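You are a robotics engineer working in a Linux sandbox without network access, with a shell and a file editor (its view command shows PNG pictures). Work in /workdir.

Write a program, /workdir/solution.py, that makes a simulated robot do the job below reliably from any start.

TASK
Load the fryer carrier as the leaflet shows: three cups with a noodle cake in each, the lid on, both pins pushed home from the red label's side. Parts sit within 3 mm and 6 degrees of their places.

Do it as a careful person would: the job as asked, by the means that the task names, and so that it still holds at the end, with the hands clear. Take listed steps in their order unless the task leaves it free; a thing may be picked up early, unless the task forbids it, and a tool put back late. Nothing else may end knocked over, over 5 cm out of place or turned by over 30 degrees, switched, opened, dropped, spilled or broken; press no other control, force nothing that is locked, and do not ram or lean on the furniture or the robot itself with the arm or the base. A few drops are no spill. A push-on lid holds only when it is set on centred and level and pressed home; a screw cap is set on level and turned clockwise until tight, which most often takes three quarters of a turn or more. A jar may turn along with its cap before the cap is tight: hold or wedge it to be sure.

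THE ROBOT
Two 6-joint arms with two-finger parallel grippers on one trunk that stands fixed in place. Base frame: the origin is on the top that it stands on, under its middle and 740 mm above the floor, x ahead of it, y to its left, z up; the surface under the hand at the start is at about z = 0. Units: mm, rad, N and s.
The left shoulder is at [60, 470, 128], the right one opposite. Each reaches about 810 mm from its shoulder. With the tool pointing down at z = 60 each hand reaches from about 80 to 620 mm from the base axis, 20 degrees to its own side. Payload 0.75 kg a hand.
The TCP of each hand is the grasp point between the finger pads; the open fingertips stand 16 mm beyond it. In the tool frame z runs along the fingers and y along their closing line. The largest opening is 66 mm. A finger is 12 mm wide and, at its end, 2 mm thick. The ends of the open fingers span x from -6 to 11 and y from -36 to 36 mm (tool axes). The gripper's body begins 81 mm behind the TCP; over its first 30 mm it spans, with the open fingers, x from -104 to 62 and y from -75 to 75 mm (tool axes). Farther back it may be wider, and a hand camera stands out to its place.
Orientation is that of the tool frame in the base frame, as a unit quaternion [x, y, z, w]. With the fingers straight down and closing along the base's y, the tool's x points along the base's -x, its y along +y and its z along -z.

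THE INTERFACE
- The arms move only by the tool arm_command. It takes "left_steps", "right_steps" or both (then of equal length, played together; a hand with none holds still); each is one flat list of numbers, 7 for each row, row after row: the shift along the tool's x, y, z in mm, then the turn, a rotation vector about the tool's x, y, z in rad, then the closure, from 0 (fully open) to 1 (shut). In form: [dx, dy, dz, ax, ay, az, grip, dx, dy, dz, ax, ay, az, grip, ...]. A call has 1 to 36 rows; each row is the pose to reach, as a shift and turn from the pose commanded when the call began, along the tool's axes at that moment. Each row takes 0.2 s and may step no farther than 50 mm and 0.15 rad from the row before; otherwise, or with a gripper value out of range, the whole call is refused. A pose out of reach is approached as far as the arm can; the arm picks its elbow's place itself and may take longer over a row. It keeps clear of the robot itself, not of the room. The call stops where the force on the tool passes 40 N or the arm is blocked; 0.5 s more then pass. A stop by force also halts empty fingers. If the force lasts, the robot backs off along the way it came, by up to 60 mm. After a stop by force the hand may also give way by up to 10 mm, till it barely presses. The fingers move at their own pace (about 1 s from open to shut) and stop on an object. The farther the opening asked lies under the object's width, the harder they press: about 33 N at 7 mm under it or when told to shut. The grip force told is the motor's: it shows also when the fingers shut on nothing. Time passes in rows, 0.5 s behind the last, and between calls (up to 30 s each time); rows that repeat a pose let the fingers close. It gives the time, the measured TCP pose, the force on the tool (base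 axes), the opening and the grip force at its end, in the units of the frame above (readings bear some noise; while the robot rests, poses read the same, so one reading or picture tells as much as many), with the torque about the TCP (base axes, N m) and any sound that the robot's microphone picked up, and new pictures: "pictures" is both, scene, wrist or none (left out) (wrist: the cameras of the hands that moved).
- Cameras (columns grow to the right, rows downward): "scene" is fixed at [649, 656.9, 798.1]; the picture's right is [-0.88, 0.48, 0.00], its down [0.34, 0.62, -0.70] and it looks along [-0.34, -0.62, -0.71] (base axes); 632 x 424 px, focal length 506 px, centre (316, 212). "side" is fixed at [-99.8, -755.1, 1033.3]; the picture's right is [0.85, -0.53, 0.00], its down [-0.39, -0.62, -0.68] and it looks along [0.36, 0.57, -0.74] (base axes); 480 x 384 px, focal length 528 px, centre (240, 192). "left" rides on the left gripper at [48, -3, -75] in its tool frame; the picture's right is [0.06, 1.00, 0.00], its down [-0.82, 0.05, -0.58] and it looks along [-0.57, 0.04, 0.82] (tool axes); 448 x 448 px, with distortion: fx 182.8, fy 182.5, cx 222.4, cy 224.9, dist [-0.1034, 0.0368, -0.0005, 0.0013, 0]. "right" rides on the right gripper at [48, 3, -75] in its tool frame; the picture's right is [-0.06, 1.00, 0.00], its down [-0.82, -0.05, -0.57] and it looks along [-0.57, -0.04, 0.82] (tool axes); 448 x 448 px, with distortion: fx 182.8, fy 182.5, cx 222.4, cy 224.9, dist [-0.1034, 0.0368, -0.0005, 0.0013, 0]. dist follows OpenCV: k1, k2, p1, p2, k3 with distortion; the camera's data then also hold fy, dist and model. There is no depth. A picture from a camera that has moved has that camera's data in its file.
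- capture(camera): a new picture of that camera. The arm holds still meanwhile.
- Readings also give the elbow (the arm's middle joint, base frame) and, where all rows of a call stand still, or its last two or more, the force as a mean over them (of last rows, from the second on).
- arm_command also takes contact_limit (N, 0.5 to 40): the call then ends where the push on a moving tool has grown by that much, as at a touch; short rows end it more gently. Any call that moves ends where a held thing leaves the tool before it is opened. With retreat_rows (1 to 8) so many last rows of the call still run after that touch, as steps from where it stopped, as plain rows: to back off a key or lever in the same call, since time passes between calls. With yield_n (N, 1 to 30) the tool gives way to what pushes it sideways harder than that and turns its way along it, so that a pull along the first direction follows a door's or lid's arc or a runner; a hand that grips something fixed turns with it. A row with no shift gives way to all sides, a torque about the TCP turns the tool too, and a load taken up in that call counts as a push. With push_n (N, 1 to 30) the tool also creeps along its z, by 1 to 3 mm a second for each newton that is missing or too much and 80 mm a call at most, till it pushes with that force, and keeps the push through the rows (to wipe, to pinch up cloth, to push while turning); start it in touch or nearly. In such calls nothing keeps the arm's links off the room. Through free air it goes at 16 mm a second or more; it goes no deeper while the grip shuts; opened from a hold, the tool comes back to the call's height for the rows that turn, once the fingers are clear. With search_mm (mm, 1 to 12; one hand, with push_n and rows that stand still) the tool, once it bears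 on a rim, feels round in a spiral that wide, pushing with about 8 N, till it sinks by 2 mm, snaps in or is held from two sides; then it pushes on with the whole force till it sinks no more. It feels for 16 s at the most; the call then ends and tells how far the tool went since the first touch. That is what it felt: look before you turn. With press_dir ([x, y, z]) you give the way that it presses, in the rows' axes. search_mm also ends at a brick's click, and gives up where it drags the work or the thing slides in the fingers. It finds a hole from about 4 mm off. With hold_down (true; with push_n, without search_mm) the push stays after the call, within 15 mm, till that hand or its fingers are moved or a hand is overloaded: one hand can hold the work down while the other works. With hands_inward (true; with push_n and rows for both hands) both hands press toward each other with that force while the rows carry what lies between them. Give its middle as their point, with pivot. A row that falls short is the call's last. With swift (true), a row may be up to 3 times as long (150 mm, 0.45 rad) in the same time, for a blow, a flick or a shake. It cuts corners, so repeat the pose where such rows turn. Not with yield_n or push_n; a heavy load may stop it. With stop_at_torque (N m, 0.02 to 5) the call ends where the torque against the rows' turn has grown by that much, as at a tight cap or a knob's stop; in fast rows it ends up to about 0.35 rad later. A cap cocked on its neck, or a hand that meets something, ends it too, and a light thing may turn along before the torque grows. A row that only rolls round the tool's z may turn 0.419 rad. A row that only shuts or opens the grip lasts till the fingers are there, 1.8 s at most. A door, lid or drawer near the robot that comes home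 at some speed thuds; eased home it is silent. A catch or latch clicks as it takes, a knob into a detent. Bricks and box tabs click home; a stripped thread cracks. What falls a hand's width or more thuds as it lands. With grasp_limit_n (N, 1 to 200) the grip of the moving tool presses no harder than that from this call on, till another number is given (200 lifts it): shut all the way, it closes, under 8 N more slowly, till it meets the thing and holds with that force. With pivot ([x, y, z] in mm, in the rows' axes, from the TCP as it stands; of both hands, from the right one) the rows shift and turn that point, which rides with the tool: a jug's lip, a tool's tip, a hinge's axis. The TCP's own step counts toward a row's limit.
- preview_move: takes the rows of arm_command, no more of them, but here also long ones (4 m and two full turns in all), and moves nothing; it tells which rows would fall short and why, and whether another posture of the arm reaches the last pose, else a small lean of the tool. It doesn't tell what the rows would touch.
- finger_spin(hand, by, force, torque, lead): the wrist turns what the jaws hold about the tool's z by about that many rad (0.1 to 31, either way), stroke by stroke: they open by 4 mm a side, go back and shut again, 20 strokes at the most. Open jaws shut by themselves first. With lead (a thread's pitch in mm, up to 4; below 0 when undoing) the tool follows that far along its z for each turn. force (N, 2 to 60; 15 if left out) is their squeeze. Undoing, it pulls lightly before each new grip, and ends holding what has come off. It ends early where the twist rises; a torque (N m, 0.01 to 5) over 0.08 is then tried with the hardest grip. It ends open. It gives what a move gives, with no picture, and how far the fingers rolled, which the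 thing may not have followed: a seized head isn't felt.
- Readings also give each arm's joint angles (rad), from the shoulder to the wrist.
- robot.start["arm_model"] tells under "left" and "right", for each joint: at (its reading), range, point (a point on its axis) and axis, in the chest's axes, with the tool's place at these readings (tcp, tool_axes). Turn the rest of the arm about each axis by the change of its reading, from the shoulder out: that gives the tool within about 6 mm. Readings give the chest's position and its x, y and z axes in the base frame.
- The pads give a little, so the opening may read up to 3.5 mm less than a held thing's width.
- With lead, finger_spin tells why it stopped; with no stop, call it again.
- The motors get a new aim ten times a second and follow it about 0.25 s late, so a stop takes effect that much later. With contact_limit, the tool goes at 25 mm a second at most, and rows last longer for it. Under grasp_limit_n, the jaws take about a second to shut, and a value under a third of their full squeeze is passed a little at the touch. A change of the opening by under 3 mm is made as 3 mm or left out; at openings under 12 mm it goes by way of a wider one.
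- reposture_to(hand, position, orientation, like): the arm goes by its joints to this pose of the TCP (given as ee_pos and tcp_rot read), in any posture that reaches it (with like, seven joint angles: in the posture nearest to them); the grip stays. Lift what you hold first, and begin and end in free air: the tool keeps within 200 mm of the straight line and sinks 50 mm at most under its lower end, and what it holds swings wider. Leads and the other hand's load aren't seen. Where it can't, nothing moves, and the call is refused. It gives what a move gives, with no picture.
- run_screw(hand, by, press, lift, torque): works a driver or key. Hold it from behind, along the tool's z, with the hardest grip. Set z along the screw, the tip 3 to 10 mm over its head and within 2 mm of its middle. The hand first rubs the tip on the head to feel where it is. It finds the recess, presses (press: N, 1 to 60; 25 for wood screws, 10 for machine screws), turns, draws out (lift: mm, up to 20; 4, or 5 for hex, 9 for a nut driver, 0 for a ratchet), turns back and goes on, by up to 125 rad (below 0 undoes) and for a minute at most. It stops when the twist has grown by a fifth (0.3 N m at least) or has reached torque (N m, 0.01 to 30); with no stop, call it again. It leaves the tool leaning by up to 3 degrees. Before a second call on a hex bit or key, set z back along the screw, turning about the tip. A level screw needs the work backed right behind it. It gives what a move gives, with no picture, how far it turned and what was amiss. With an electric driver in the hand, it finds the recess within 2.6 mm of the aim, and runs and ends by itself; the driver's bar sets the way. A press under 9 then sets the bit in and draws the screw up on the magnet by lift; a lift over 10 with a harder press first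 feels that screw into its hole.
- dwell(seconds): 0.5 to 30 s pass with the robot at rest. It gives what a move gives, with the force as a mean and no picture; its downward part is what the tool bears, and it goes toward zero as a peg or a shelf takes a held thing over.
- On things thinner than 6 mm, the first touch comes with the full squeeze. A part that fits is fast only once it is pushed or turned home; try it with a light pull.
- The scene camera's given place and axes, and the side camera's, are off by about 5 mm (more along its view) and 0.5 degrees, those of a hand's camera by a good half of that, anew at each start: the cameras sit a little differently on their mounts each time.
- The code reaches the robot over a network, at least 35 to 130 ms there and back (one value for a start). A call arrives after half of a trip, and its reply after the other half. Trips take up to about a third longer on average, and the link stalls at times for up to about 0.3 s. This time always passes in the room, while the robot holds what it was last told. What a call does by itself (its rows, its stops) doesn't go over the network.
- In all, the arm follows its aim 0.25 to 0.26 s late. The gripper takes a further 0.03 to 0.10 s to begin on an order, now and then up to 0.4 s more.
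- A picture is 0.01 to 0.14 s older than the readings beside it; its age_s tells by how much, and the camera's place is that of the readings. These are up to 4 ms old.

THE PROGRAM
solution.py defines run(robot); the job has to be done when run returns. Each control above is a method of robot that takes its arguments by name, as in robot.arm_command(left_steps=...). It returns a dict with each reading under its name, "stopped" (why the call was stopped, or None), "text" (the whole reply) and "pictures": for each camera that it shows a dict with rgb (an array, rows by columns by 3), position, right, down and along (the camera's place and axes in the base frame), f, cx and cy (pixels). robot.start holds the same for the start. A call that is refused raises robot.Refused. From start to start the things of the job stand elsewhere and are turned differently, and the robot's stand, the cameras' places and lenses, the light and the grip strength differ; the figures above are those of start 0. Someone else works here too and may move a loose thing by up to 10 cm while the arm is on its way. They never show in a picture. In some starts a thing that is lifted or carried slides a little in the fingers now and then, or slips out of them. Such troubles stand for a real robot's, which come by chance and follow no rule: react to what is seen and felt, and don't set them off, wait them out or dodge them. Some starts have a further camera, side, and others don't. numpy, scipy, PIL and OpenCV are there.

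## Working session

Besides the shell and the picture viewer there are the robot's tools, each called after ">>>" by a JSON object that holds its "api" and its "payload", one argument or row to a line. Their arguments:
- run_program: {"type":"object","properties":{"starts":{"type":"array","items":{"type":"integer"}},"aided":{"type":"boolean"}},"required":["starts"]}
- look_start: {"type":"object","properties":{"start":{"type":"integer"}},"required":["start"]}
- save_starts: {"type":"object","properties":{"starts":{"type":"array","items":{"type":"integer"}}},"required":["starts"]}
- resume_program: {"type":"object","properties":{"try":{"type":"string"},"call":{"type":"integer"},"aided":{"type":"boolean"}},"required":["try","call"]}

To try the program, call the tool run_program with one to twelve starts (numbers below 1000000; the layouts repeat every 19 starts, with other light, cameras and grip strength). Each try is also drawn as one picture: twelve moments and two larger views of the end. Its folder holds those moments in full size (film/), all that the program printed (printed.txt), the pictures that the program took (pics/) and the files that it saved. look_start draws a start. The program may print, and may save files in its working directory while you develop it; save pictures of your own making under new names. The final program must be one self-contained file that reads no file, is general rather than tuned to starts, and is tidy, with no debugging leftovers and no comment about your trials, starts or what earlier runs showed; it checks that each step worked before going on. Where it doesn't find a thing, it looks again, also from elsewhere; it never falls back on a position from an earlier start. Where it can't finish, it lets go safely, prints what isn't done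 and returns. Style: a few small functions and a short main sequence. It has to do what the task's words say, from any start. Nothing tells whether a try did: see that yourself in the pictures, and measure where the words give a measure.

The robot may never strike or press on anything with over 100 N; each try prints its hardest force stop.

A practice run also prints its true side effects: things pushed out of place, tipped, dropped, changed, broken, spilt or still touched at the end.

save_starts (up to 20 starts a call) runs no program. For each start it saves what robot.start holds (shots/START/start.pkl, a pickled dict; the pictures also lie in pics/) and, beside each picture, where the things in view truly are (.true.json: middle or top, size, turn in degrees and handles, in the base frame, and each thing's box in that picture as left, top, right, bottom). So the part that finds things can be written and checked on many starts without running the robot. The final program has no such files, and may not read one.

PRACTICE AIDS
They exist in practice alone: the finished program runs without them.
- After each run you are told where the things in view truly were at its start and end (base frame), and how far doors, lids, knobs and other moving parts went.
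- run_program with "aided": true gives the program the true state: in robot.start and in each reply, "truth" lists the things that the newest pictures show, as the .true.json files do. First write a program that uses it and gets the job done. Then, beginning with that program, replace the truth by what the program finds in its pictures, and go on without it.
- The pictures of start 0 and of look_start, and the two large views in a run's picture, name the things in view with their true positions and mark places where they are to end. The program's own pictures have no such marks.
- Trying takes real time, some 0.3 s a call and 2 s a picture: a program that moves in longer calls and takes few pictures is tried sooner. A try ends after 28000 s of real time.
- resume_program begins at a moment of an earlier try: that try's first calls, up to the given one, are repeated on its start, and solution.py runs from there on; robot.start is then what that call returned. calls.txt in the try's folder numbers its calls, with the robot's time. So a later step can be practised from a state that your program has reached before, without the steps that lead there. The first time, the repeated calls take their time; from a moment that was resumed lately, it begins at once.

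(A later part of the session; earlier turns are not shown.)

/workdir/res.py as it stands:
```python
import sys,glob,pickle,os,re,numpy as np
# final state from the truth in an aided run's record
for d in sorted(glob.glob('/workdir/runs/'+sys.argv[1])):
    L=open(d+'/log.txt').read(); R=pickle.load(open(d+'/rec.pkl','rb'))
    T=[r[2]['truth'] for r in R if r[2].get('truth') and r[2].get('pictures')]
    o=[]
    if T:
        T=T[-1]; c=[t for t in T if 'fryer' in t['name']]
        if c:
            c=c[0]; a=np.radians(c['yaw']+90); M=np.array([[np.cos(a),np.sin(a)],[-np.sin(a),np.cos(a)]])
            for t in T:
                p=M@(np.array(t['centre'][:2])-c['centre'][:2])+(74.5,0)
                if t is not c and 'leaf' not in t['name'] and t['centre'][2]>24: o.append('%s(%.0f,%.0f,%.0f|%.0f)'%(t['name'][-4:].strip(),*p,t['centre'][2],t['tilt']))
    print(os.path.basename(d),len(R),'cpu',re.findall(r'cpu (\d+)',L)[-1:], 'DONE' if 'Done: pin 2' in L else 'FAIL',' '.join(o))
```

>>> {"api": "run_program", "payload": {
  "starts": [129,131,132,133,134,135,139,149],
  "aided": true
}}

```text
start 129: the program ran to its end; ended at 1081 s after 590 calls; force stops 0; side effects: none; picture: runs/048_start129/film.png
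truly, at the start (base frame, mm): fryer carrier middle [377.0, 37.0, 43.0], turned -90.0 degrees; perforated steel cup middle [147.0, 135.0, 23.0], turned 95.0 degrees; small noodle cake middle [268.0, -209.0, 22.0], turned -98.0 degrees; perforated steel cup middle [24.0, 245.0, 23.0], turned -75.0 degrees; small noodle cake middle [321.0, -293.0, 22.0], turned -58.0 degrees; perforated steel cup middle [174.0, 379.0, 23.0], turned -67.0 degrees; small noodle cake middle [397.0, -228.0, 22.0], turned -18.0 degrees; carrier lid middle [464.0, 368.0, 16.0], turned -120.0 degrees; brass locking pin middle [166.0, 266.0, 9.0], turned 53.0 degrees; brass locking pin middle [107.0, 10.0, 9.0], turned -43.0 degrees; white cake dish middle [327.0, -255.0, 8.0], turned -98.0 degrees; leaflet middle [633.0, -196.0, 133.0], turned -91.0 degrees
truly, at the end (base frame, mm): fryer carrier middle [424.0, 109.0, 43.0], turned -91.0 degrees; perforated steel cup middle [349.0, 111.0, 31.0], turned -160.0 degrees; small noodle cake middle [351.0, 179.0, 30.0], turned -19.0 degrees; perforated steel cup middle [348.0, 43.0, 31.0], turned -76.0 degrees; small noodle cake middle [350.0, 111.0, 30.0], turned -105.0 degrees; perforated steel cup middle [351.0, 179.0, 31.0], turned 116.0 degrees; small noodle cake middle [347.0, 44.0, 30.0], turned -28.0 degrees; carrier lid middle [350.0, 110.0, 70.0], turned 89.0 degrees; brass locking pin middle [345.0, -1.0, 67.0], turned -91.0 degrees; brass locking pin middle [349.0, 223.0, 67.0], turned -91.0 degrees; white cake dish middle [327.0, -255.0, 8.0], turned -98.0 degrees; leaflet middle [633.0, -196.0, 133.0], turned -91.0 degrees
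[47] Setback: the carrier is not seen well

start 131: the program ran to its end; ended at 944 s after 556 calls; force stops 0; side effects: none; picture: runs/048_start131/film.png
truly, at the start (base frame, mm): fryer carrier middle [409.0, 119.0, 43.0], turned -86.0 degrees; perforated steel cup middle [89.0, 179.0, 23.0], turned -64.0 degrees; small noodle cake middle [303.0, -140.0, 22.0], turned -103.0 degrees; perforated steel cup middle [216.0, 170.0, 23.0], turned -40.0 degrees; small noodle cake middle [349.0, -227.0, 22.0], turned -63.0 degrees; perforated steel cup middle [175.0, 365.0, 23.0], turned -36.0 degrees; small noodle cake middle [429.0, -169.0, 22.0], turned -23.0 degrees; carrier lid middle [418.0, 438.0, 16.0], turned 79.0 degrees; brass locking pin middle [217.0, 270.0, 9.0], turned -20.0 degrees; brass locking pin middle [131.0, 286.0, 9.0], turned -102.0 degrees; white cake dish middle [358.0, -190.0, 8.0], turned -103.0 degrees; leaflet middle [673.0, -129.0, 133.0], turned -89.0 degrees
truly, at the end (base frame, mm): fryer carrier middle [405.0, 115.0, 43.0], turned -88.0 degrees; perforated steel cup middle [332.0, 43.0, 31.0], turned -32.0 degrees; small noodle cake middle [331.0, 114.0, 30.0], turned 13.0 degrees; perforated steel cup middle [329.0, 112.0, 31.0], turned 59.0 degrees; small noodle cake middle [327.0, 179.0, 30.0], turned -46.0 degrees; perforated steel cup middle [327.0, 180.0, 31.0], turned -94.0 degrees; small noodle cake middle [333.0, 44.0, 30.0], turned 25.0 degrees; carrier lid middle [330.0, 111.0, 70.0], turned 92.0 degrees; brass locking pin middle [332.0, 0.0, 67.0], turned -88.0 degrees; brass locking pin middle [323.0, 224.0, 67.0], turned -88.0 degrees; white cake dish middle [358.0, -190.0, 8.0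], turned -103.0 degrees
[184] Setback: the cake has slipped

start 132: the program ran to its end; ended at 690 s after 439 calls; force stops 0; side effects: none; picture: runs/048_start132/film.png
truly, at the start (base frame, mm): fryer carrier middle [435.0, 32.0, 43.0], turned -89.0 degrees; perforated steel cup middle [438.0, 353.0, 23.0], turned -130.0 degrees; small noodle cake middle [141.0, -204.0, 22.0], turned -84.0 degrees; perforated steel cup middle [306.0, 371.0, 23.0], turned 105.0 degrees; small noodle cake middle [213.0, -272.0, 22.0], turned -44.0 degrees; perforated steel cup middle [157.0, 345.0, 23.0], turned 29.0 degrees; small noodle cake middle [270.0, -191.0, 22.0], turned -4.0 degrees; carrier lid middle [385.0, 255.0, 16.0], turned 176.0 degrees; brass locking pin middle [227.0, 142.0, 9.0], turned 149.0 degrees; brass locking pin middle [501.0, -226.0, 9.0], turned -120.0 degrees; white cake dish middle [209.0, -234.0, 8.0], turned -84.0 degrees; leaflet middle [675.0, -246.0, 133.0], turned -90.0 degrees
truly, at the end (base frame, mm): fryer carrier middle [449.0, 37.0, 43.0], turned -84.0 degrees; perforated steel cup middle [381.0, -37.0, 31.0], turned 147.0 degrees; small noodle cake middle [376.0, 29.0, 30.0], turned -136.0 degrees; perforated steel cup middle [374.0, 30.0, 31.0], turned 85.0 degrees; small noodle cake middle [368.0, 98.0, 30.0], turned 68.0 degrees; perforated steel cup middle [369.0, 98.0, 31.0], turned -132.0 degrees; small noodle cake middle [379.0, -38.0, 30.0], turned 44.0 degrees; carrier lid middle [376.0, 30.0, 70.0], turned 96.0 degrees; brass locking pin middle [227.0, 142.0, 9.0], turned 149.0 degrees; brass locking pin middle [359.0, -84.0, 65.0], turned -84.0 degrees; white cake dish middle [209.0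, -234.0, 8.0], turned -84.0 degrees
[423] Setback: the pin is not home
[426] Setback: a pin is out of reach
[428] Setback: a pin is out of reach
[430] Setback: a pin is out of reach
[432] Setback: a pin is out of reach
[434] Setback: a pin is out of reach
[436] Setback: a pin is out of reach
[438] Not done: pin 1, pin 2

start 133: the program ran to its end; ended at 861 s after 504 calls; force stops 0; side effects: none; picture: runs/048_start133/film.png
truly, at the start (base frame, mm): fryer carrier middle [364.0, 50.0, 43.0], turned -90.0 degrees; perforated steel cup middle [294.0, 276.0, 23.0], turned -109.0 degrees; small noodle cake middle [247.0, -193.0, 22.0], turned -97.0 degrees; perforated steel cup middle [254.0, 414.0, 23.0], turned -97.0 degrees; small noodle cake middle [302.0, -275.0, 22.0], turned -57.0 degrees; perforated steel cup middle [194.0, 26.0, 23.0], turned -5.0 degrees; small noodle cake middle [376.0, -209.0, 22.0], turned -17.0 degrees; carrier lid middle [541.0, 279.0, 16.0], turned 165.0 degrees; brass locking pin middle [188.0, 247.0, 9.0], turned -64.0 degrees; brass locking pin middle [169.0, 172.0, 9.0], turned 120.0 degrees; white cake dish middle [307.0, -237.0, 8.0], turned -97.0 degrees; leaflet middle [610.0, -163.0, 133.0], turned -87.0 degrees
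truly, at the end (base frame, mm): fryer carrier middle [359.0, 52.0, 43.0], turned -91.0 degrees; perforated steel cup middle [285.0, 121.0, 31.0], turned -170.0 degrees; small noodle cake middle [285.0, 121.0, 30.0], turned -160.0 degrees; perforated steel cup middle [283.0, 54.0, 31.0], turned -150.0 degrees; small noodle cake middle [281.0, -13.0, 30.0], turned -34.0 degrees; perforated steel cup middle [282.0, -14.0, 31.0], turned 99.0 degrees; small noodle cake middle [285.0, 54.0, 30.0], turned 31.0 degrees; carrier lid middle [283.0, 53.0, 70.0], turned 89.0 degrees; brass locking pin middle [278.0, -58.0, 67.0], turned -91.0 degrees; brass locking pin middle [284.0, 167.0, 67.0], turned -91.0 degrees; white cake dish middle [307.0, -237.0, 8.0], turned -97.0 degrees; leaflet middle [610.0, -163.0, 133.0], turned -87.0 degrees

start 134: the program ran to its end; ended at 806 s after 448 calls; force stops 0; side effects: none; picture: runs/048_start134/film.png
truly, at the start (base frame, mm): fryer carrier middle [401.0, 121.0, 43.0], turned -95.0 degrees; perforated steel cup middle [207.0, 345.0, 23.0], turned 79.0 degrees; small noodle cake middle [256.0, -163.0, 22.0], turned -76.0 degrees; perforated steel cup middle [216.0, 189.0, 23.0], turned 138.0 degrees; small noodle cake middle [337.0, -220.0, 22.0], turned -36.0 degrees; perforated steel cup middle [255.0, 454.0, 23.0], turned 18.0 degrees; small noodle cake middle [382.0, -132.0, 22.0], turned 4.0 degrees; carrier lid middle [522.0, 368.0, 16.0], turned -171.0 degrees; brass locking pin middle [78.0, 284.0, 9.0], turned 171.0 degrees; brass locking pin middle [78.0, 124.0, 9.0], turned 170.0 degrees; white cake dish middle [328.0, -184.0, 8.0], turned -76.0 degrees; leaflet middle [663.0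, -164.0, 133.0], turned -86.0 degrees
truly, at the end (base frame, mm): fryer carrier middle [394.0, 124.0, 43.0], turned -95.0 degrees; perforated steel cup middle [313.0, 62.0, 31.0], turned 48.0 degrees; perforated steel cup middle [325.0, 198.0, 31.0], turned 57.0 degrees; small noodle cake middle [320.0, 129.0, 30.0], turned -100.0 degrees; perforated steel cup middle [319.0, 130.0, 31.0], turned -2.0 degrees; carrier lid middle [319.0, 131.0, 70.0], turned 85.0 degrees; brass locking pin middle [326.0, 243.0, 67.0], turned -95.0 degrees; brass locking pin middle [306.0, 19.0, 67.0], turned -95.0 degrees; white cake dish middle [328.0, -184.0, 8.0], turned -76.0 degrees

start 135: the program ran to its end; ended at 1021 s after 553 calls; force stops 0; side effects: none; picture: runs/048_start135/film.png
truly, at the start (base frame, mm): fryer carrier middle [285.0, 138.0, 43.0], turned 95.0 degrees; perforated steel cup middle [50.0, 333.0, 23.0], turned -113.0 degrees; small noodle cake middle [130.0, -205.0, 22.0], turned -84.0 degrees; perforated steel cup middle [229.0, 444.0, 23.0], turned 106.0 degrees; small noodle cake middle [202.0, -273.0, 22.0], turned -44.0 degrees; perforated steel cup middle [322.0, 449.0, 23.0], turned 180.0 degrees; small noodle cake middle [260.0, -192.0, 22.0], turned -4.0 degrees; carrier lid middle [512.0, 251.0, 16.0], turned -69.0 degrees; brass locking pin middle [472.0, -3.0, 9.0], turned 4.0 degrees; brass locking pin middle [236.0, -47.0, 9.0], turned -55.0 degrees; leaflet middle [625.0, -125.0, 133.0], turned -89.0 degrees; white cake dish middle [199.0, -236.0, 8.0], turned -84.0 degrees
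truly, at the end (base frame, mm): fryer carrier middle [269.0, 117.0, 43.0], turned 93.0 degrees; perforated steel cup middle [347.0, 54.0, 31.0], turned 86.0 degrees; small noodle cake middle [350.0, 52.0, 30.0], turned -169.0 degrees; perforated steel cup middle [344.0, 122.0, 31.0], turned 4.0 degrees; small noodle cake middle [341.0, 192.0, 30.0], turned -7.0 degrees; perforated steel cup middle [340.0, 189.0, 31.0], turned 120.0 degrees; carrier lid middle [343.0, 122.0, 70.0], turned -87.0 degrees; brass locking pin middle [353.0, 9.0, 67.0], turned 93.0 degrees; brass locking pin middle [340.0, 233.0, 67.0], turned 93.0 degrees; white cake dish middle [199.0, -236.0, 8.0], turned -84.0 degrees

start 139: the program ran to its end; ended at 864 s after 492 calls; force stops 0; side effects: none; picture: runs/048_start139/film.png
truly, at the start (base frame, mm): fryer carrier middle [419.0, 110.0, 43.0], turned -1.0 degrees; perforated steel cup middle [164.0, 266.0, 23.0], turned 141.0 degrees; small noodle cake middle [204.0, -105.0, 22.0], turned -113.0 degrees; perforated steel cup middle [393.0, 329.0, 23.0], turned -6.0 degrees; small noodle cake middle [234.0, -200.0, 22.0], turned -73.0 degrees; perforated steel cup middle [342.0, 409.0, 23.0], turned -92.0 degrees; small noodle cake middle [324.0, -157.0, 22.0], turned -33.0 degrees; carrier lid middle [613.0, 391.0, 16.0], turned 162.0 degrees; brass locking pin middle [215.0, 120.0, 9.0], turned -72.0 degrees; brass locking pin middle [240.0, 35.0, 9.0], turned -95.0 degrees; white cake dish middle [249.0, -165.0, 8.0], turned -113.0 degrees; leaflet middle [670.0, -70.0, 133.0], turned -89.0 degrees
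truly, at the end (base frame, mm): fryer carrier middle [399.0, 127.0, 43.0], turned -1.0 degrees; perforated steel cup middle [397.0, 52.0, 31.0], turned 154.0 degrees; perforated steel cup middle [465.0, 50.0, 31.0], turned -68.0 degrees; small noodle cake middle [328.0, 52.0, 30.0], turned -174.0 degrees; perforated steel cup middle [329.0, 53.0, 31.0], turned -124.0 degrees; small noodle cake middle [397.0, 52.0, 30.0], turned -83.0 degrees; carrier lid middle [396.0, 53.0, 70.0], turned 179.0 degrees; brass locking pin middle [285.0, 52.0, 67.0], turned -1.0 degrees; brass locking pin middle [509.0, 46.0, 67.0], turned -1.0 degrees; white cake dish middle [249.0, -165.0, 8.0], turned -113.0 degrees
[64] Setback: the cup is not where it was
[247] Setback: the right arm stopped in row 3 (right hand): the held thing left the tool; the commanded pose is now the measured one

start 149: the program ran to its end; ended at 1217 s after 571 calls; force stops 0; side effects: none; picture: runs/048_start149/film.png
truly, at the start (base frame, mm): fryer carrier middle [212.0, 117.0, 43.0], turned -101.0 degrees; perforated steel cup middle [-81.0, 129.0, 23.0], turned -133.0 degrees; small noodle cake middle [129.0, -180.0, 22.0], turned -70.0 degrees; perforated steel cup middle [-63.0, 343.0, 23.0], turned 130.0 degrees; small noodle cake middle [216.0, -228.0, 22.0], turned -30.0 degrees; perforated steel cup middle [178.0, 336.0, 23.0], turned -87.0 degrees; small noodle cake middle [251.0, -135.0, 22.0], turned 10.0 degrees; carrier lid middle [341.0, 452.0, 16.0], turned -118.0 degrees; brass locking pin middle [84.0, 308.0, 9.0], turned -50.0 degrees; brass locking pin middle [29.0, 184.0, 9.0], turned 163.0 degrees; leaflet middle [475.0, -94.0, 133.0], turned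 -88.0 degrees; white cake dish middle [203.0, -192.0, 8.0], turned -70.0 degrees
truly, at the end (base frame, mm): fryer carrier middle [227.0, 64.0, 43.0], turned -102.0 degrees; perforated steel cup middle [140.0, 13.0, 31.0], turned -55.0 degrees; small noodle cake middle [154.0, 79.0, 30.0], turned -25.0 degrees; perforated steel cup middle [168.0, 147.0, 31.0], turned 179.0 degrees; small noodle cake middle [168.0, 145.0, 30.0], turned -44.0 degrees; perforated steel cup middle [153.0, 79.0, 31.0], turned -69.0 degrees; small noodle cake middle [140.0, 12.0, 30.0], turned 16.0 degrees; carrier lid middle [155.0, 78.0, 70.0], turned 78.0 degrees; brass locking pin middle [128.0, -30.0, 67.0], turned -102.0 degrees; brass locking pin middle [170.0, -90.0, 9.0], turned -68.0 degrees; white cake dish middle [206.0, -188.0, 8.0], turned -68.0 degrees; leaflet middle [475.0, -94.0, 133.0], turned -88.0 degrees
[363] Setback: the right arm stopped in row 7 (right hand): the held thing left the tool; the commanded pose is now the measured one
[394] Setback: the right arm stopped in row 7 (right hand): the held thing left the tool; the commanded pose is now the measured one
[526] Setback: the pin was missed
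[555] Setback: no way to reach the pin
[560] Setback: no way to reach the pin
[562] Setback: no way to reach the pin
[564] Setback: no way to reach the pin
[566] Setback: no way to reach the pin
[568] Setback: no way to reach the pin
[570] Not done: pin 2
```

```bash
cd /workdir; python3 res.py '048_*'; python3 co.py '048_*' | (head -6; tail -1); python3 br.py '048*'; for d in runs/048_*; do grep -h "OFF\|Done: cake" $d/log.txt | sed 's/  OFF \[[0-9]*\]//; s/Done: cake ./||/' | tr '\n' ' '; echo; done
```

```text
048_start129 591 cpu ['151'] DONE cup(-1,1,31|0) cake(0,69,30|0) cup(-0,-67,31|0) cake(0,1,30|0) cup(0,69,31|0) cake(-1,-66,30|0) lid(0,-0,70|0) pin(-3,-111,67|2) pin(-2,113,67|0)
048_start131 557 cpu ['136'] DONE cup(-1,-69,31|0) cake(1,2,30|0) cup(-2,-0,31|0) cake(-1,67,30|0) cup(-1,68,31|0) cake(0,-68,30|0) lid(-1,-1,70|0) pin(-2,-112,67|0) pin(-4,112,67|4)
048_start132 440 cpu ['65'] FAIL cup(-1,-66,31|0) cake(1,-0,30|0) cup(-1,1,31|0) cake(0,69,30|0) cup(1,69,31|0) cake(-3,-67,30|0) lid(1,1,70|0) pin(-28,-111,65|4)
048_start133 505 cpu ['109'] DONE cup(-1,68,31|0) cake(-1,68,30|0) cup(-2,1,31|0) cake(-2,-66,30|0) cup(-1,-67,31|0) cake(0,1,30|0) lid(-2,-0,70|0) pin(-5,-111,67|1) pin(-2,114,67|2)
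048_start134 449 cpu ['100'] DONE cup(-1,-69,31|0) cake(-2,69,30|0) cup(-1,68,31|0) cake(0,-1,30|0) cup(-1,-1,31|0) cake(-1,-70,30|0) lid(-1,0,70|0) pin(-4,113,67|1) pin(-4,-112,67|1)
048_start135 554 cpu ['182'] DONE cup(-0,67,31|0) cake(-3,69,30|0) cup(-1,-1,31|0) cake(-1,-71,30|0) cup(-0,-68,31|0) cake(-1,-0,30|0) lid(0,-1,70|0) pin(-4,112,67|2) pin(-2,-112,67|0)
048_start139 493 cpu ['126'] DONE cup(-1,1,31|0) cake(-0,-66,30|0) cup(-1,-67,31|0) cake(-2,70,30|0) cup(-1,69,31|0) cake(-1,1,30|0) lid(0,2,70|0) pin(-2,113,67|1) pin(-5,-111,67|0)
048_start149 572 cpu ['173'] FAIL cup(0,-68,31|0) cake(-0,-1,30|0) cup(-0,69,31|0) cake(-0,67,30|0) cup(-1,-1,31|0) cake(0,-69,30|0) lid(1,-1,70|0) pin(-3,-113,67|0)
2.2 1.6 12 048_start135 [-1.6  1.6 -1.   1.2]
2.1 2.3 10 048_start131 [1.1 1.8 0.2 2.3]
2.1 1.6 9 048_start132 [ 1.9 -1.   1.3 -1. ]
2.1 2.0 8 048_start132 [-2.  -0.4 -2.  -0.2]
1.9 2.0 10 048_start135 [-0.6 -1.8 -1.1 -1.8]
1.8 1.1 6 048_start139 [1.5 1.  0.9 0.7]
048_start129 left brace y -16 post -110 dist 96 turn 0 shift 0 [('0', '19.9')]
048_start129 right brace y -12 post 109 dist 124 turn 0 shift 1 [('0', '0.9'), ('2', '22.7')]
048_start131 left brace y -21 post -111 dist 91 turn 1 shift 1 [('0', '22.1')]
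048_start131 right brace y -13 post 113 dist 125 turn 0 shift 0 [('0', '1.4'), ('2', '1.3'), ('-2', '23.5')]
048_start132 left brace y -14 post -123 dist 98 turn 0 shift 0 [('0', '0.4'), ('2', '0.8'), ('-2', '0.5'), ('4', '2.1'), ('-4', '12.1')]
048_start133 left brace y -13 post -108 dist 99 turn 0 shift 0 [('0', '23.5')]
048_start133 right brace y 21 post 111 dist 91 turn 0 shift 0 [('0', '-0.4'), ('2', '-0.1'), ('-2', '-0.6'), ('4', '23.6')]
048_start134 left brace y -19 post -102 dist 93 turn 0 shift 1 [('0', '23.9')]
048_start134 right brace y 25 post 112 dist 87 turn 0 shift 0 [('0', '22.2')]
048_start135 right brace y 11 post -108 dist 123 turn 0 shift 0 [('0', '23.5')]
048_start135 left brace y 11 post 108 dist 101 turn 0 shift 0 [('0', '23.0')]
048_start139 left brace y -88 post -110 dist 24 turn 0 shift 0 [('0', '0.3'), ('2', '21.2')]
048_start139 left brace y 9 post 118 dist 103 turn 0 shift 0 [('0', '20.8')]
048_start149 left brace y 8 post -108 dist 120 turn 0 shift 0 [('0', '21.7')]
 2.1 [-2.   0.5] [-3.  0.]  1.0 [-1.  0.] [-1.  1.] ||  2.1 [-2.  -0.5] [-2. -1.]  0.5 [0.  0.5] [0. 0.] ||  2.5 [-2.  -1.5] [-2. -1.]  0.7 [-0.5 -0.5] [0. 0.] || 
 1.0 [-0.1  1. ] [0. 1.] ||  1.6 [0.4 1.5] [0. 1.] ||  1.1 [-0.4 -1. ] [-1. -1.] || 
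 1.5 [-1.5 -0. ] [-2. -1.] ||  1.6 [ 1.5 -0.5] [ 2. -1.] ||  2.7 [2.5 1. ] [2. 0.]  0.5 [-0.   0.5] [-1. -1.] || 
 2.2 [-2.  1.] [-2.  1.]  2.0 [-2.  0.] [-2.  1.]  1.4 [-1.  1.] [0. 2.] ||  1.8 [ 1.5 -1. ] [ 2. -1.]  1.1 [ 0.5 -1. ] [1. 0.] ||  0.7 [-0.5  0.5] [-1.  0.] || 
 1.8 [ 0.8 -1.6] [ 1. -2.]  0.5 [-0.1 -0.5] [0. 0.] ||  0.7 [ 0.4 -0.5] [ 0. -1.] ||  1.5 [-1.5  0.2] [-1.  1.] || 
 2.5 [-0.3 -2.5] [ 0. -2.]  1.6 [0.4 1.5] [0. 2.] ||  2.0 [ 0.2 -2. ] [ 0. -2.]  2.0 [ 0.2 -2. ] [ 0. -2.]  1.1 [ 0.6 -1. ] [ 0. -1.] ||  3.2 [-2.7  1.8] [-3.  1.]  1.6 [ 1.5 -0.4] [ 2. -2.] || 
 1.6 [-0.5  1.5] [-1.  2.] ||  1.0 [0. 1.] [0. 0.] ||  2.0 [-2.  0.] [-2.  0.]  0.7 [-0.5 -0.5] [ 0. -1.] || 
 0.7 [ 0.4 -0.6] [0. 0.] ||  0.5 [ 0.5 -0.1] [0. 0.] ||  1.5 [-0.3 -1.5] [ 0. -2.] || 
```

```bash
cd /workdir && cat src/p8_job.py
```

```text
# ---------------------------------------------------------------- the steps of the job

MIDDLE = (280, 0)


def pin_seat(y, depth=SHANK, roll=0):
    return frame((depth - 8 - PIN_TIP, y, HOLE), (roll, 0, 0))


def depth_of(seat):
    return seat[0, 3] + 8 + PIN_TIP


def seated(cell, kind, y):
    return next((thing for thing in cell.known(kind)
                 if thing.holder is cell.carrier and abs(thing.seat[1, 3] - y) < 20), None)


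def is_in_place(cell, view, thing):
    """Whether the view shows a part at its seat; of a pin, it is noted how deep it is in."""
    if thing.kind is CAKE:
        return yellow_share(view, thing) > 0.5
    if thing.kind is PIN:
        pose, fit = cell.measure(view, thing, thing.pose(), spread((8, 1, 1), (12, 2, 2)))
        if fit:
            thing.seat[0, 3] = (inv(cell.carrier.pose()) @ pose)[0, 3]
        return fit and yellow_share(view, thing, 0, 5) > 0.6
    pose, fit = cell.measure(view, thing, thing.pose(), spread(1.5, 1.5))
    off = step_of(inv(thing.pose()) @ pose)
    return fit and norm(off[:2]) < 5 and abs(off[2]) < 7 and norm(off[3:5]) < 0.1


def sits_at(cell, arm, thing, seat):
    """The view that shows a part at its seat in the carrier, or None. An arm that is given looks at once."""
    thing.attach(cell.carrier, seat)
    at_once, arm = [None] * bool(arm), arm or cell.nearest_arm(thing.pose())
    for _ in itertools.chain(at_once, visit(cell, arm, thing)):
        if is_in_place(cell, view := look(cell, arm, cell.carrier), thing):
            return view
    thing.lose()
    return None


def easiest(cell, grips, gap, ignore=()):
    """Of some poses on the carrier, the one that an arm takes best: its effort, the arm and the pose."""
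    return cheapest((effort(cell, arm, cell.carrier.pose() @ grip, gap, ignore), arm, grip)
                    for arm in cell.arms for grip in grips)


def approach(cell, arm, grip, opening):
    """Bring the fingers close over a pose on the carrier; returns where that pose is then seen to be."""
    cell.go_above(arm, cell.carrier.pose() @ grip)
    arm.set_fingers(opening)
    look(cell, arm, cell.carrier)
    arm.slide(raised(cell.carrier.pose() @ grip, 30), 15)
    look(cell, arm, cell.carrier)
    arm.settle(raised(cell.carrier.pose() @ grip, 20), (1, 1, 2))
    return cell.carrier.pose() @ grip


def close_on_carrier(cell, arm, grip, opening, closing=0, force=200):
    """Bring the open fingers down to a pose on the carrier, and close them."""
    pose = approach(cell, arm, grip, opening)
    lower(arm, raised(pose, 1), 1.5)
    arm.settle(pose, (1.5, 1.5, 0.9), 5)
    arm.set_fingers(closing, force)
    arm.send([np.zeros(6)] * 3)
    cell.carrier.loosen(4, 2)


def coax_in(cell, cake, view):
    """While a cake is seen caught on its cup's rim, centre it between the fingers from one side after another."""
    headings = [0, np.pi / 2, np.pi / 4, 3 * np.pi / 4]
    while yellow_share(view, cake, RIM - CAKE_SEAT, 27) > 0.16:
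        if not headings:
            raise Setback("the cake is caught on the rim")
        over_rim = flat(0, cake.seat[1, 3], RIM + 10, headings.pop())
        grips = [over_rim @ hand_down((0, 0, 0), heading + aside, pitch) @ inv(PINCH)
                 for heading in (0, np.pi) for aside in (0, -0.3, 0.3) for pitch in PITCHES]
        cost, arm, grip = easiest(cell, grips, OPEN)
        if cost < np.inf:
            close_on_carrier(cell, arm, grip, OPEN, 46, GRASPS[CAKE].force)
            arm.set_fingers(OPEN)
            arm.rise(arm.pose()[2, 3] + 65)
            view = look(cell, arm, cell.carrier)
    return view


def off_centre(cell, view, cup):
    """Where the cake lies in the cup's frame, from matching a bright disc to what the rim leaves to be seen."""
    local = inv(view.camera()) @ cell.measure(view, cup, cup.pose(), spread(1, 0.2))[0]
    eye, grid = inv(local)[:3, 3], np.mgrid[-30:30.1:0.5, -30:30.1:0.5, 38:39][..., 0].T
    bright = view.colour("yellow") * view.lab(view.gains)[..., 0] ** 2
    top = cv2.remap(bright, np.float32(view.project(carry(local, grid))), None, cv2.INTER_CUBIC)
    at_rim = grid + (eye - grid) * (CUP_HEIGHT - grid[..., 2:]) / (eye - grid)[..., 2:]
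    shown, radius = norm(at_rim[..., :2], axis=2) < 24.7, norm(grid[..., :2], axis=2)
    slopes = zip(np.gradient(cv2.GaussianBlur(top, (0, 0), 1.4)), np.gradient(np.tanh((22.25 - radius) / 0.7)))
    match = sum(cv2.filter2D(seen * shown, -1, disc) for seen, disc in slopes)
    return grid[radius < 3.3][match[radius < 3.3].argmax()] * (1, 1, 0)


def drag_cake(cell, cake, cup, offset):
    """Draw a cake to its cup's middle with a light touch on its top; returns a new view of it."""
    grips = [hand_down(carry(cake.seat, (0, 0, CAKE_HEIGHT - 2.5)) + offset, heading, pitch) @ inv(TIPS)
             for heading in np.arange(12) * np.pi / 6 for pitch in PITCHES]
    cost, arm, grip = easiest(cell, grips, 20, [cup, cake])
    if cost == np.inf:
        raise Setback("the cake's top is out of reach")
    pose = approach(cell, arm, grip, 20)
    lower(arm, raised(pose, 5), 1)
    arm.slide(pose, 1.5)
    arm.slide(frame(-1.3 * cell.carrier.pose()[:3, :3] @ offset) @ arm.pose(), 0.7)
    arm.rise(pose[2, 3] + 75, 8)
    arm.set_fingers(OPEN)
    return look(cell, arm, cell.carrier)


def centre_cake(cell, y, view):
    """The fingers don't fit into the cup, so a cake falls the last bit and may land on the rim or by the wall."""
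    cake, cup = seated(cell, CAKE, y), seated(cell, CUP, y)
    view = coax_in(cell, cake, view)
    for allowed in (1.7, 1.7, 2, 2, 2.4, 2.4):
        offset = cup.seat[:3, :3] @ off_centre(cell, view, cup)
        if norm(offset) < allowed:
            return
        view = drag_cake(cell, cake, cup, offset)
    print("Not done: centring a cake in its cup")


def bring(cell, kind, seat):
    """Bring a cup, a cake or the lid to its seat and let go of it; returns the arm and the part."""
    lowest = cell.carrier.pose() @ raised(seat, 25 * (kind is CAKE))
    arm = fetch(cell, kind, functools.partial(ways_to, cell, Thing(Belief(), kind), lowest)).arm
    thing, entry = arm.load, GRASPS[kind].entry
    turn = best_turn(cell, arm, thing, lowest, inv(thing.seat))[1]

    def goal(above=0, aside=0):
        return cell.carrier.pose() @ flat(aside, 0, above) @ seat @ turn @ inv(thing.seat)

    cell.go_above(arm, goal(0, -70 * (kind is LID)))
    look(cell, arm, cell.carrier)
    if kind is LID:
        arm.slide(goal(max(entry + 10, arm.pose()[2, 3] - goal()[2, 3] - 15)), 15)
    arm.slide(goal(entry + 10), 15)
    look(cell, arm, cell.carrier)
    arm.settle(goal(entry), (0.8, 0.8, 2.5), 10)
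    cell.carrier.loosen(1, 0.5)
    if kind is CAKE:
        release = goal(RIM + 5 - carry(goal(), hand_points(42))[:, 2].min())
        arrived = lower(arm, release, 3) and arm.settle(release, (1.2, 1.2, 2), 5)
        arrived = arrived or norm(gap_between(release, arm.pose())[:3]) < 3
    else:
        arrived = feel_in(arm, goal(entry - 13)) and lower(arm, goal(-1), 3)
        check_load(cell, arm, cell.capture(arm))
        arrived = arrived and (inv(cell.carrier.pose()) @ thing.pose())[2, 3] < seat[2, 3] + 4
    if not arrived:
        raise Setback(f"the {kind.name} doesn't go in")
    thing.attach(cell.carrier, seat @ turn)
    let_go(arm)
    return arm, thing


def set_in(cell, kind, y, height):
    """Fill a seat, unless a part that got away already sits in it."""
    seat = flat(0, y, height)
    stray = seated(cell, kind, y) or next(iter(cell.missing(kind)), None)
    view = stray and sits_at(cell, None, stray, seat)
    view = view or sits_at(cell, *bring(cell, kind, seat), seat)
    if not view:
        raise Setback(f"the {kind.name} doesn't sit in its place")
    if kind is CAKE:
        centre_cake(cell, y, view)


def braces(cell, arm, y):
    """Ways to press the shut fingers on the lid, the nearer to the post the better: cost, pose and hull."""
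    options = []
    points = [(0, along, RIM + (31 if abs(along) < 28 else 4)) for along in (-75, -42, -15, 15, 42, 75)]
    for point, heading, pitch in itertools.product(points, np.arange(12) * np.pi / 6, (0.2, 0.45, 0.65, 0.85)):
        grip = hand_down(point, heading, pitch) @ inv(TIPS)
        cost = effort(cell, arm, cell.carrier.pose() @ raised(grip, 8), 0) + ((point[1] - y) / 68) ** 2
        if cost < np.inf and (joints := arm.solve(cell.carrier.pose() @ grip)) is not None:
            options.append((cost, grip, arm.hull(joints, 0)))
    return sorted(options, key=lambda option: option[0])


def ways_to_post(cell, y, holds):
    """Ways to feed a pin into the post while the other hand holds the carrier down."""
    ways, braces_of, gap = [], functools.cache(lambda arm: braces(cell, arm, y)), GRASPS[PIN].opening
    for (arm, grip), roll in itertools.product(holds, (0, -0.25, 0.25)):
        poses = [cell.carrier.pose() @ raised(pin_seat(y, depth, roll), up) @ grip
                 for depth, up in ((20, 0), (-12, 0), (-12, 70))]
        cost = max(effort(cell, arm, pose, gap) for pose in poses) + 6 * abs(roll) + 3 * (grip[0, 0] > 0)
        if cost < np.inf:
            hull, best = np.vstack([arm.hull(arm.solve(pose), gap) for pose in poses]), (np.inf,)
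            for more, hold, other_hull in braces_of(cell.other(arm)):
                room = room_between(hull, other_hull) if more < best[0] else 0
                best = cheapest([best, (more + 10 / room if room > 1 else np.inf, hold)])
            ways += [Way(cost + best[0], arm, grip, roll=roll, brace=best[1])] if best[0] < np.inf else []
    return ways


def brace(cell, arm, grip):
    """Hold the carrier down by pressing the shut fingers on the lid."""
    cell.go_above(arm, cell.carrier.pose() @ grip)
    look(cell, arm, cell.carrier)
    arm.set_fingers(0, 10)
    pose = cell.carrier.pose() @ grip
    arm.slide(raised(pose, 45), 15)
    arm.settle(raised(pose, 35), (3, 3, 5))
    arm.bracing = True
    lower(arm, pose, 2)
    arm.send([np.zeros(6)] * 10, push_n=25, hold_down=True, press_dir=[float(v) for v in -arm.pose()[2, :3]])
    cell.carrier.loosen(6, 1.5)


def unbrace(arm):
    if arm.bracing:
        arm.bracing = False
        arm.rise(CRUISE - 10)
        arm.set_fingers(OPEN)


def feed_pin(cell, arm, y, roll, lift):
    """Push the pin at its hole for as long as it advances, giving way up and down; returns how deep it got."""
    seat, depths = arm.load.seat, []

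    def goal(depth):
        return cell.carrier.pose() @ raised(pin_seat(y, depth, roll), lift) @ inv(seat)

    def reached():
        return depth_of(inv(cell.carrier.pose()) @ arm.pose() @ seat)

    arm.settle(goal(-2.5), (1.2, 1.2, 0.7), 8, carry(seat, (PIN_TIP, 0, 0)))
    while True:
        for _ in range(2):
            arm.slide(goal(reached() + 3), 3)
        upward = cell.reply[arm.side + "_force"][2]
        lift += 0.3 * (np.clip(upward, -9, 9) - np.clip(upward, -4, 4))
        look(cell, arm, cell.carrier)
        depths.append(reached())
        if norm(step_of(inv(seat) @ arm.load.seat)[3:]) > 0.25:
            raise Setback("the pin has turned in the fingers")
        missed = len(depths) > 1 and depths[-1] < 1.5
        if missed or depths[-1] > 18 or len(depths) > 3 and depths[-1] < depths[-4] + 2.5:
            return depths[-1]


def look_across(cell, arm):
    """Measure the held pin's height and slope, which its own hand's camera tells badly, with the other camera."""
    view, pin = cell.capture(cell.other(arm)), arm.load
    if shown_length(view, pin) > 40 and cell.observe(view, cell.carrier, 1, 0.5):
        pose, fit = cell.measure(view, pin, pin.pose(), spread((1.5, 0.4, 2.5), (2, 5, 0.5)))
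        if fit:
            pin.seat = inv(arm.pose()) @ pose


def draw_back(cell, arm):
    depth = depth_of(inv(cell.carrier.pose()) @ arm.pose() @ arm.grasped)
    arm.settle(flat(*cell.carrier.pose()[:2, 0] * -max(1.5 * depth + 9, 1)) @ arm.pose(), 2.5, 5)


def insert_pin(cell, arm, y, roll):
    """Put the pin so far into its post that the gripper can span its head and the post."""
    def before_hole(distance):
        return cell.carrier.pose() @ pin_seat(y, -distance, roll) @ inv(arm.load.seat)

    cell.go_above(arm, before_hole(12))
    look(cell, arm, cell.carrier)
    arm.slide(raised(before_hole(12), 12), 15)
    arm.slide(before_hole(9), 3)
    for lift in (0, 2, -2, 4, -4):
        look(cell, arm, cell.carrier)
        look_across(cell, arm)
        try:
            depth = feed_pin(cell, arm, y, roll, lift)
        except Setback:
            draw_back(cell, arm)
            raise
        if depth > 12:
            arm.load.attach(cell.carrier, pin_seat(y, depth, roll))
            return let_go(arm)
        draw_back(cell, arm)
    raise Setback("the pin doesn't go in")


def plan_squeeze(cell, y, depth):
    """The arm and its pose on the carrier for one finger on the pin's head and one behind the post, over the hole."""
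    span = 16 + PIN_HEAD + PIN_TIP - depth
    grips = [frame((8 - span / 2, y, HOLE), (tilt, 0, 0)) @ frame(turn=(0, -0.11, 0))
             @ hand_down((0, 0, 3), heading) @ frame((-3.5, 0, -16))
             for tilt in np.linspace(-0.75, 0.75, 11) for heading in (-np.pi / 2, np.pi / 2)]
    return easiest(cell, grips, OPEN, cell.known(PIN))


def squeeze_pin(cell, pin, y):
    """Push the pin home; the fingers' gap and a picture tell that it is."""
    cost, arm, grip = plan_squeeze(cell, y, depth_of(pin.seat))
    if cost == np.inf:
        raise Setback("a pin is out of reach")
    close_on_carrier(cell, arm, grip, OPEN)
    gap = arm.gap
    arm.set_fingers(min(gap + 12, OPEN))
    arm.rise(arm.pose()[2, 3] + 45, 8)
    if not (sits_at(cell, arm, pin, pin_seat(y)) and 38 < gap < 41.5 and depth_of(pin.seat) > SHANK - 2):
        raise Setback("the pin is not home")


def pin_effort(cell, posts, shift):
    """How awkward the worst of these posts, or of the loose pins, would be with the carrier shifted."""
    cell.belief.state[cell.carrier.slot] += shift
    pose, riders = cell.carrier.pose(), [thing for thing in cell.things if cell.carrier in (thing, thing.holder)]
    cost, holds = np.inf, holds_on(cell, PIN)
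    if not any(shift) or cell.room_for(CARRIER, pose, riders) > 8:
        costs = [plan_pick(cell, pin, pin.pose(), [Way(0, *hold) for hold in holds]).cost for pin in cell.loose(PIN)]
        for y in posts:
            feeding = 0 if seated(cell, PIN, y) else cheapest(ways_to_post(cell, y, holds))[0]
            costs.append(feeding + plan_squeeze(cell, y, 20)[0])
        cost = min(max(costs), 100 + norm(pose[:2, 3] - MIDDLE))
    cell.belief.state[cell.carrier.slot] -= shift
    return cost


def ease_carrier(cell, posts):
    """Where a post can't be worked on well, draw the carrier a little way by the lid's knob."""
    cost, lid = pin_effort(cell, posts, np.zeros(3)), seated(cell, LID, 0)
    if cost < (100 if cell.carrier_drawn else 15):
        return
    shifts = [35 * np.array((np.cos(angle), np.sin(angle), 0)) for angle in np.arange(8) * np.pi / 4]
    eased, shift = cheapest((pin_effort(cell, posts, shift), shift) for shift in shifts)
    if eased + 2 < cost:
        ways = ways_to(cell, lid, raised(frame(shift) @ lid.pose(), 10), holds_on(cell, LID))
        plan = plan_pick(cell, lid, lid.pose(), ways)
        if not plan.way:
            raise Setback("the carrier can't be drawn nearer")
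        arm = plan.way.arm
        close_on_carrier(cell, arm, lid.seat @ plan.grip, GRASPS[LID].opening)
        arm.slide(frame(shift) @ arm.pose(), 4)
        cell.carrier.put(frame(shift) @ cell.carrier.pose(), 6, 4)
        cell.carrier_drawn = True
        arm.set_fingers(GRASPS[LID].opening)
        arm.rise(arm.pose()[2, 3] + 65)
        look(cell, arm, cell.carrier)


def lock(cell, y):
    for arm in cell.arms:
        empty_hand(cell, arm)
    if cell.missing(PIN) and not seated(cell, PIN, y):
        sits_at(cell, None, cell.missing(PIN)[0], pin_seat(y, 24))
    ease_carrier(cell, [post for post in POSTS if post >= y])
    if not seated(cell, PIN, y):
        way = fetch(cell, PIN, functools.partial(ways_to_post, cell, y))
        brace(cell, cell.other(way.arm), way.brace)
        insert_pin(cell, way.arm, y, way.roll)
        cell.park(way.arm)
        unbrace(cell.other(way.arm))
    squeeze_pin(cell, seated(cell, PIN, y), y)


def get_ready(cell):
    """Find everything, and calibrate both arms on the carrier."""
    for thing in cell.things:
        thing.lose()
    views = search(cell, [], (CARRIER,))
    identify(cell, views, (LEAFLET,))
    for arm in cell.arms:
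        calibrate(cell, arm)
    identify(cell, views, (LEAFLET, DISH))
    search(cell, views, PARTS)


def clear_hand(cell, arm):
    """Lift the hand clear, letting go of anything but a load that it holds well."""
    unbrace(arm)
    for height, wider in ((0, 15), (CRUISE + 40, OPEN)):
        arm.rise(height)
        if arm.load and not is_holding(arm, cell.capture(arm)):
            arm.load.lose(dropped=True)
            arm.load = None
        if not arm.load and arm.gap < OPEN - 5:
            arm.set_fingers(min(arm.gap + wider, OPEN))


def recover(cell):
    """Get the hands clear and look for whatever has been lost."""
    cell.moved_last.troubled.append(cell.moved_last.joints)
    for arm in sorted(cell.arms, key=lambda arm: arm.bracing):
        arm.setbacks += 1
        clear_hand(cell, arm)
    search(cell, [cell.capture(arm) for arm in cell.arms], PARTS)


def withdraw(cell):
    for arm in cell.arms:
        empty_hand(cell, arm)
        cell.park(arm)


def works(cell, step, *arguments):
    try:
        step(cell, *arguments)
    except (Setback, cell.robot.Refused, np.linalg.LinAlgError) as trouble:
        print("Setback:", trouble)
        return False
    return True


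def attempt(cell, step, *arguments):
    """Try a step until it works, recovering in between; False if it never does."""
    for _ in range(7):
        if works(cell, step, *arguments):
            return True
        if not any(works(cell, recover) for _ in range(3)):
            break
    return False


def run(robot):
    cell = Cell(robot)
    for arm in cell.arms:
        find_fingers(cell, arm, View(robot.start["pictures"][arm.side], arm))
    steps = [("finding the parts", get_ready),
             *[(f"cup {k}", set_in, CUP, y, FLOOR) for k, y in enumerate(WELLS, 1)],
             *[(f"cake {k}", set_in, CAKE, y, CAKE_SEAT) for k, y in enumerate(WELLS, 1)],
             ("lid", set_in, LID, 0, RIM),
             *[(f"pin {k}", lock, y) for k, y in enumerate(POSTS, 1)]]
    while steps and attempt(cell, *steps[0][1:]):
        print("Done:", steps.pop(0)[0])
    if steps:
        print("Not done:", ", ".join(step[0] for step in steps))
    attempt(cell, withdraw)
```

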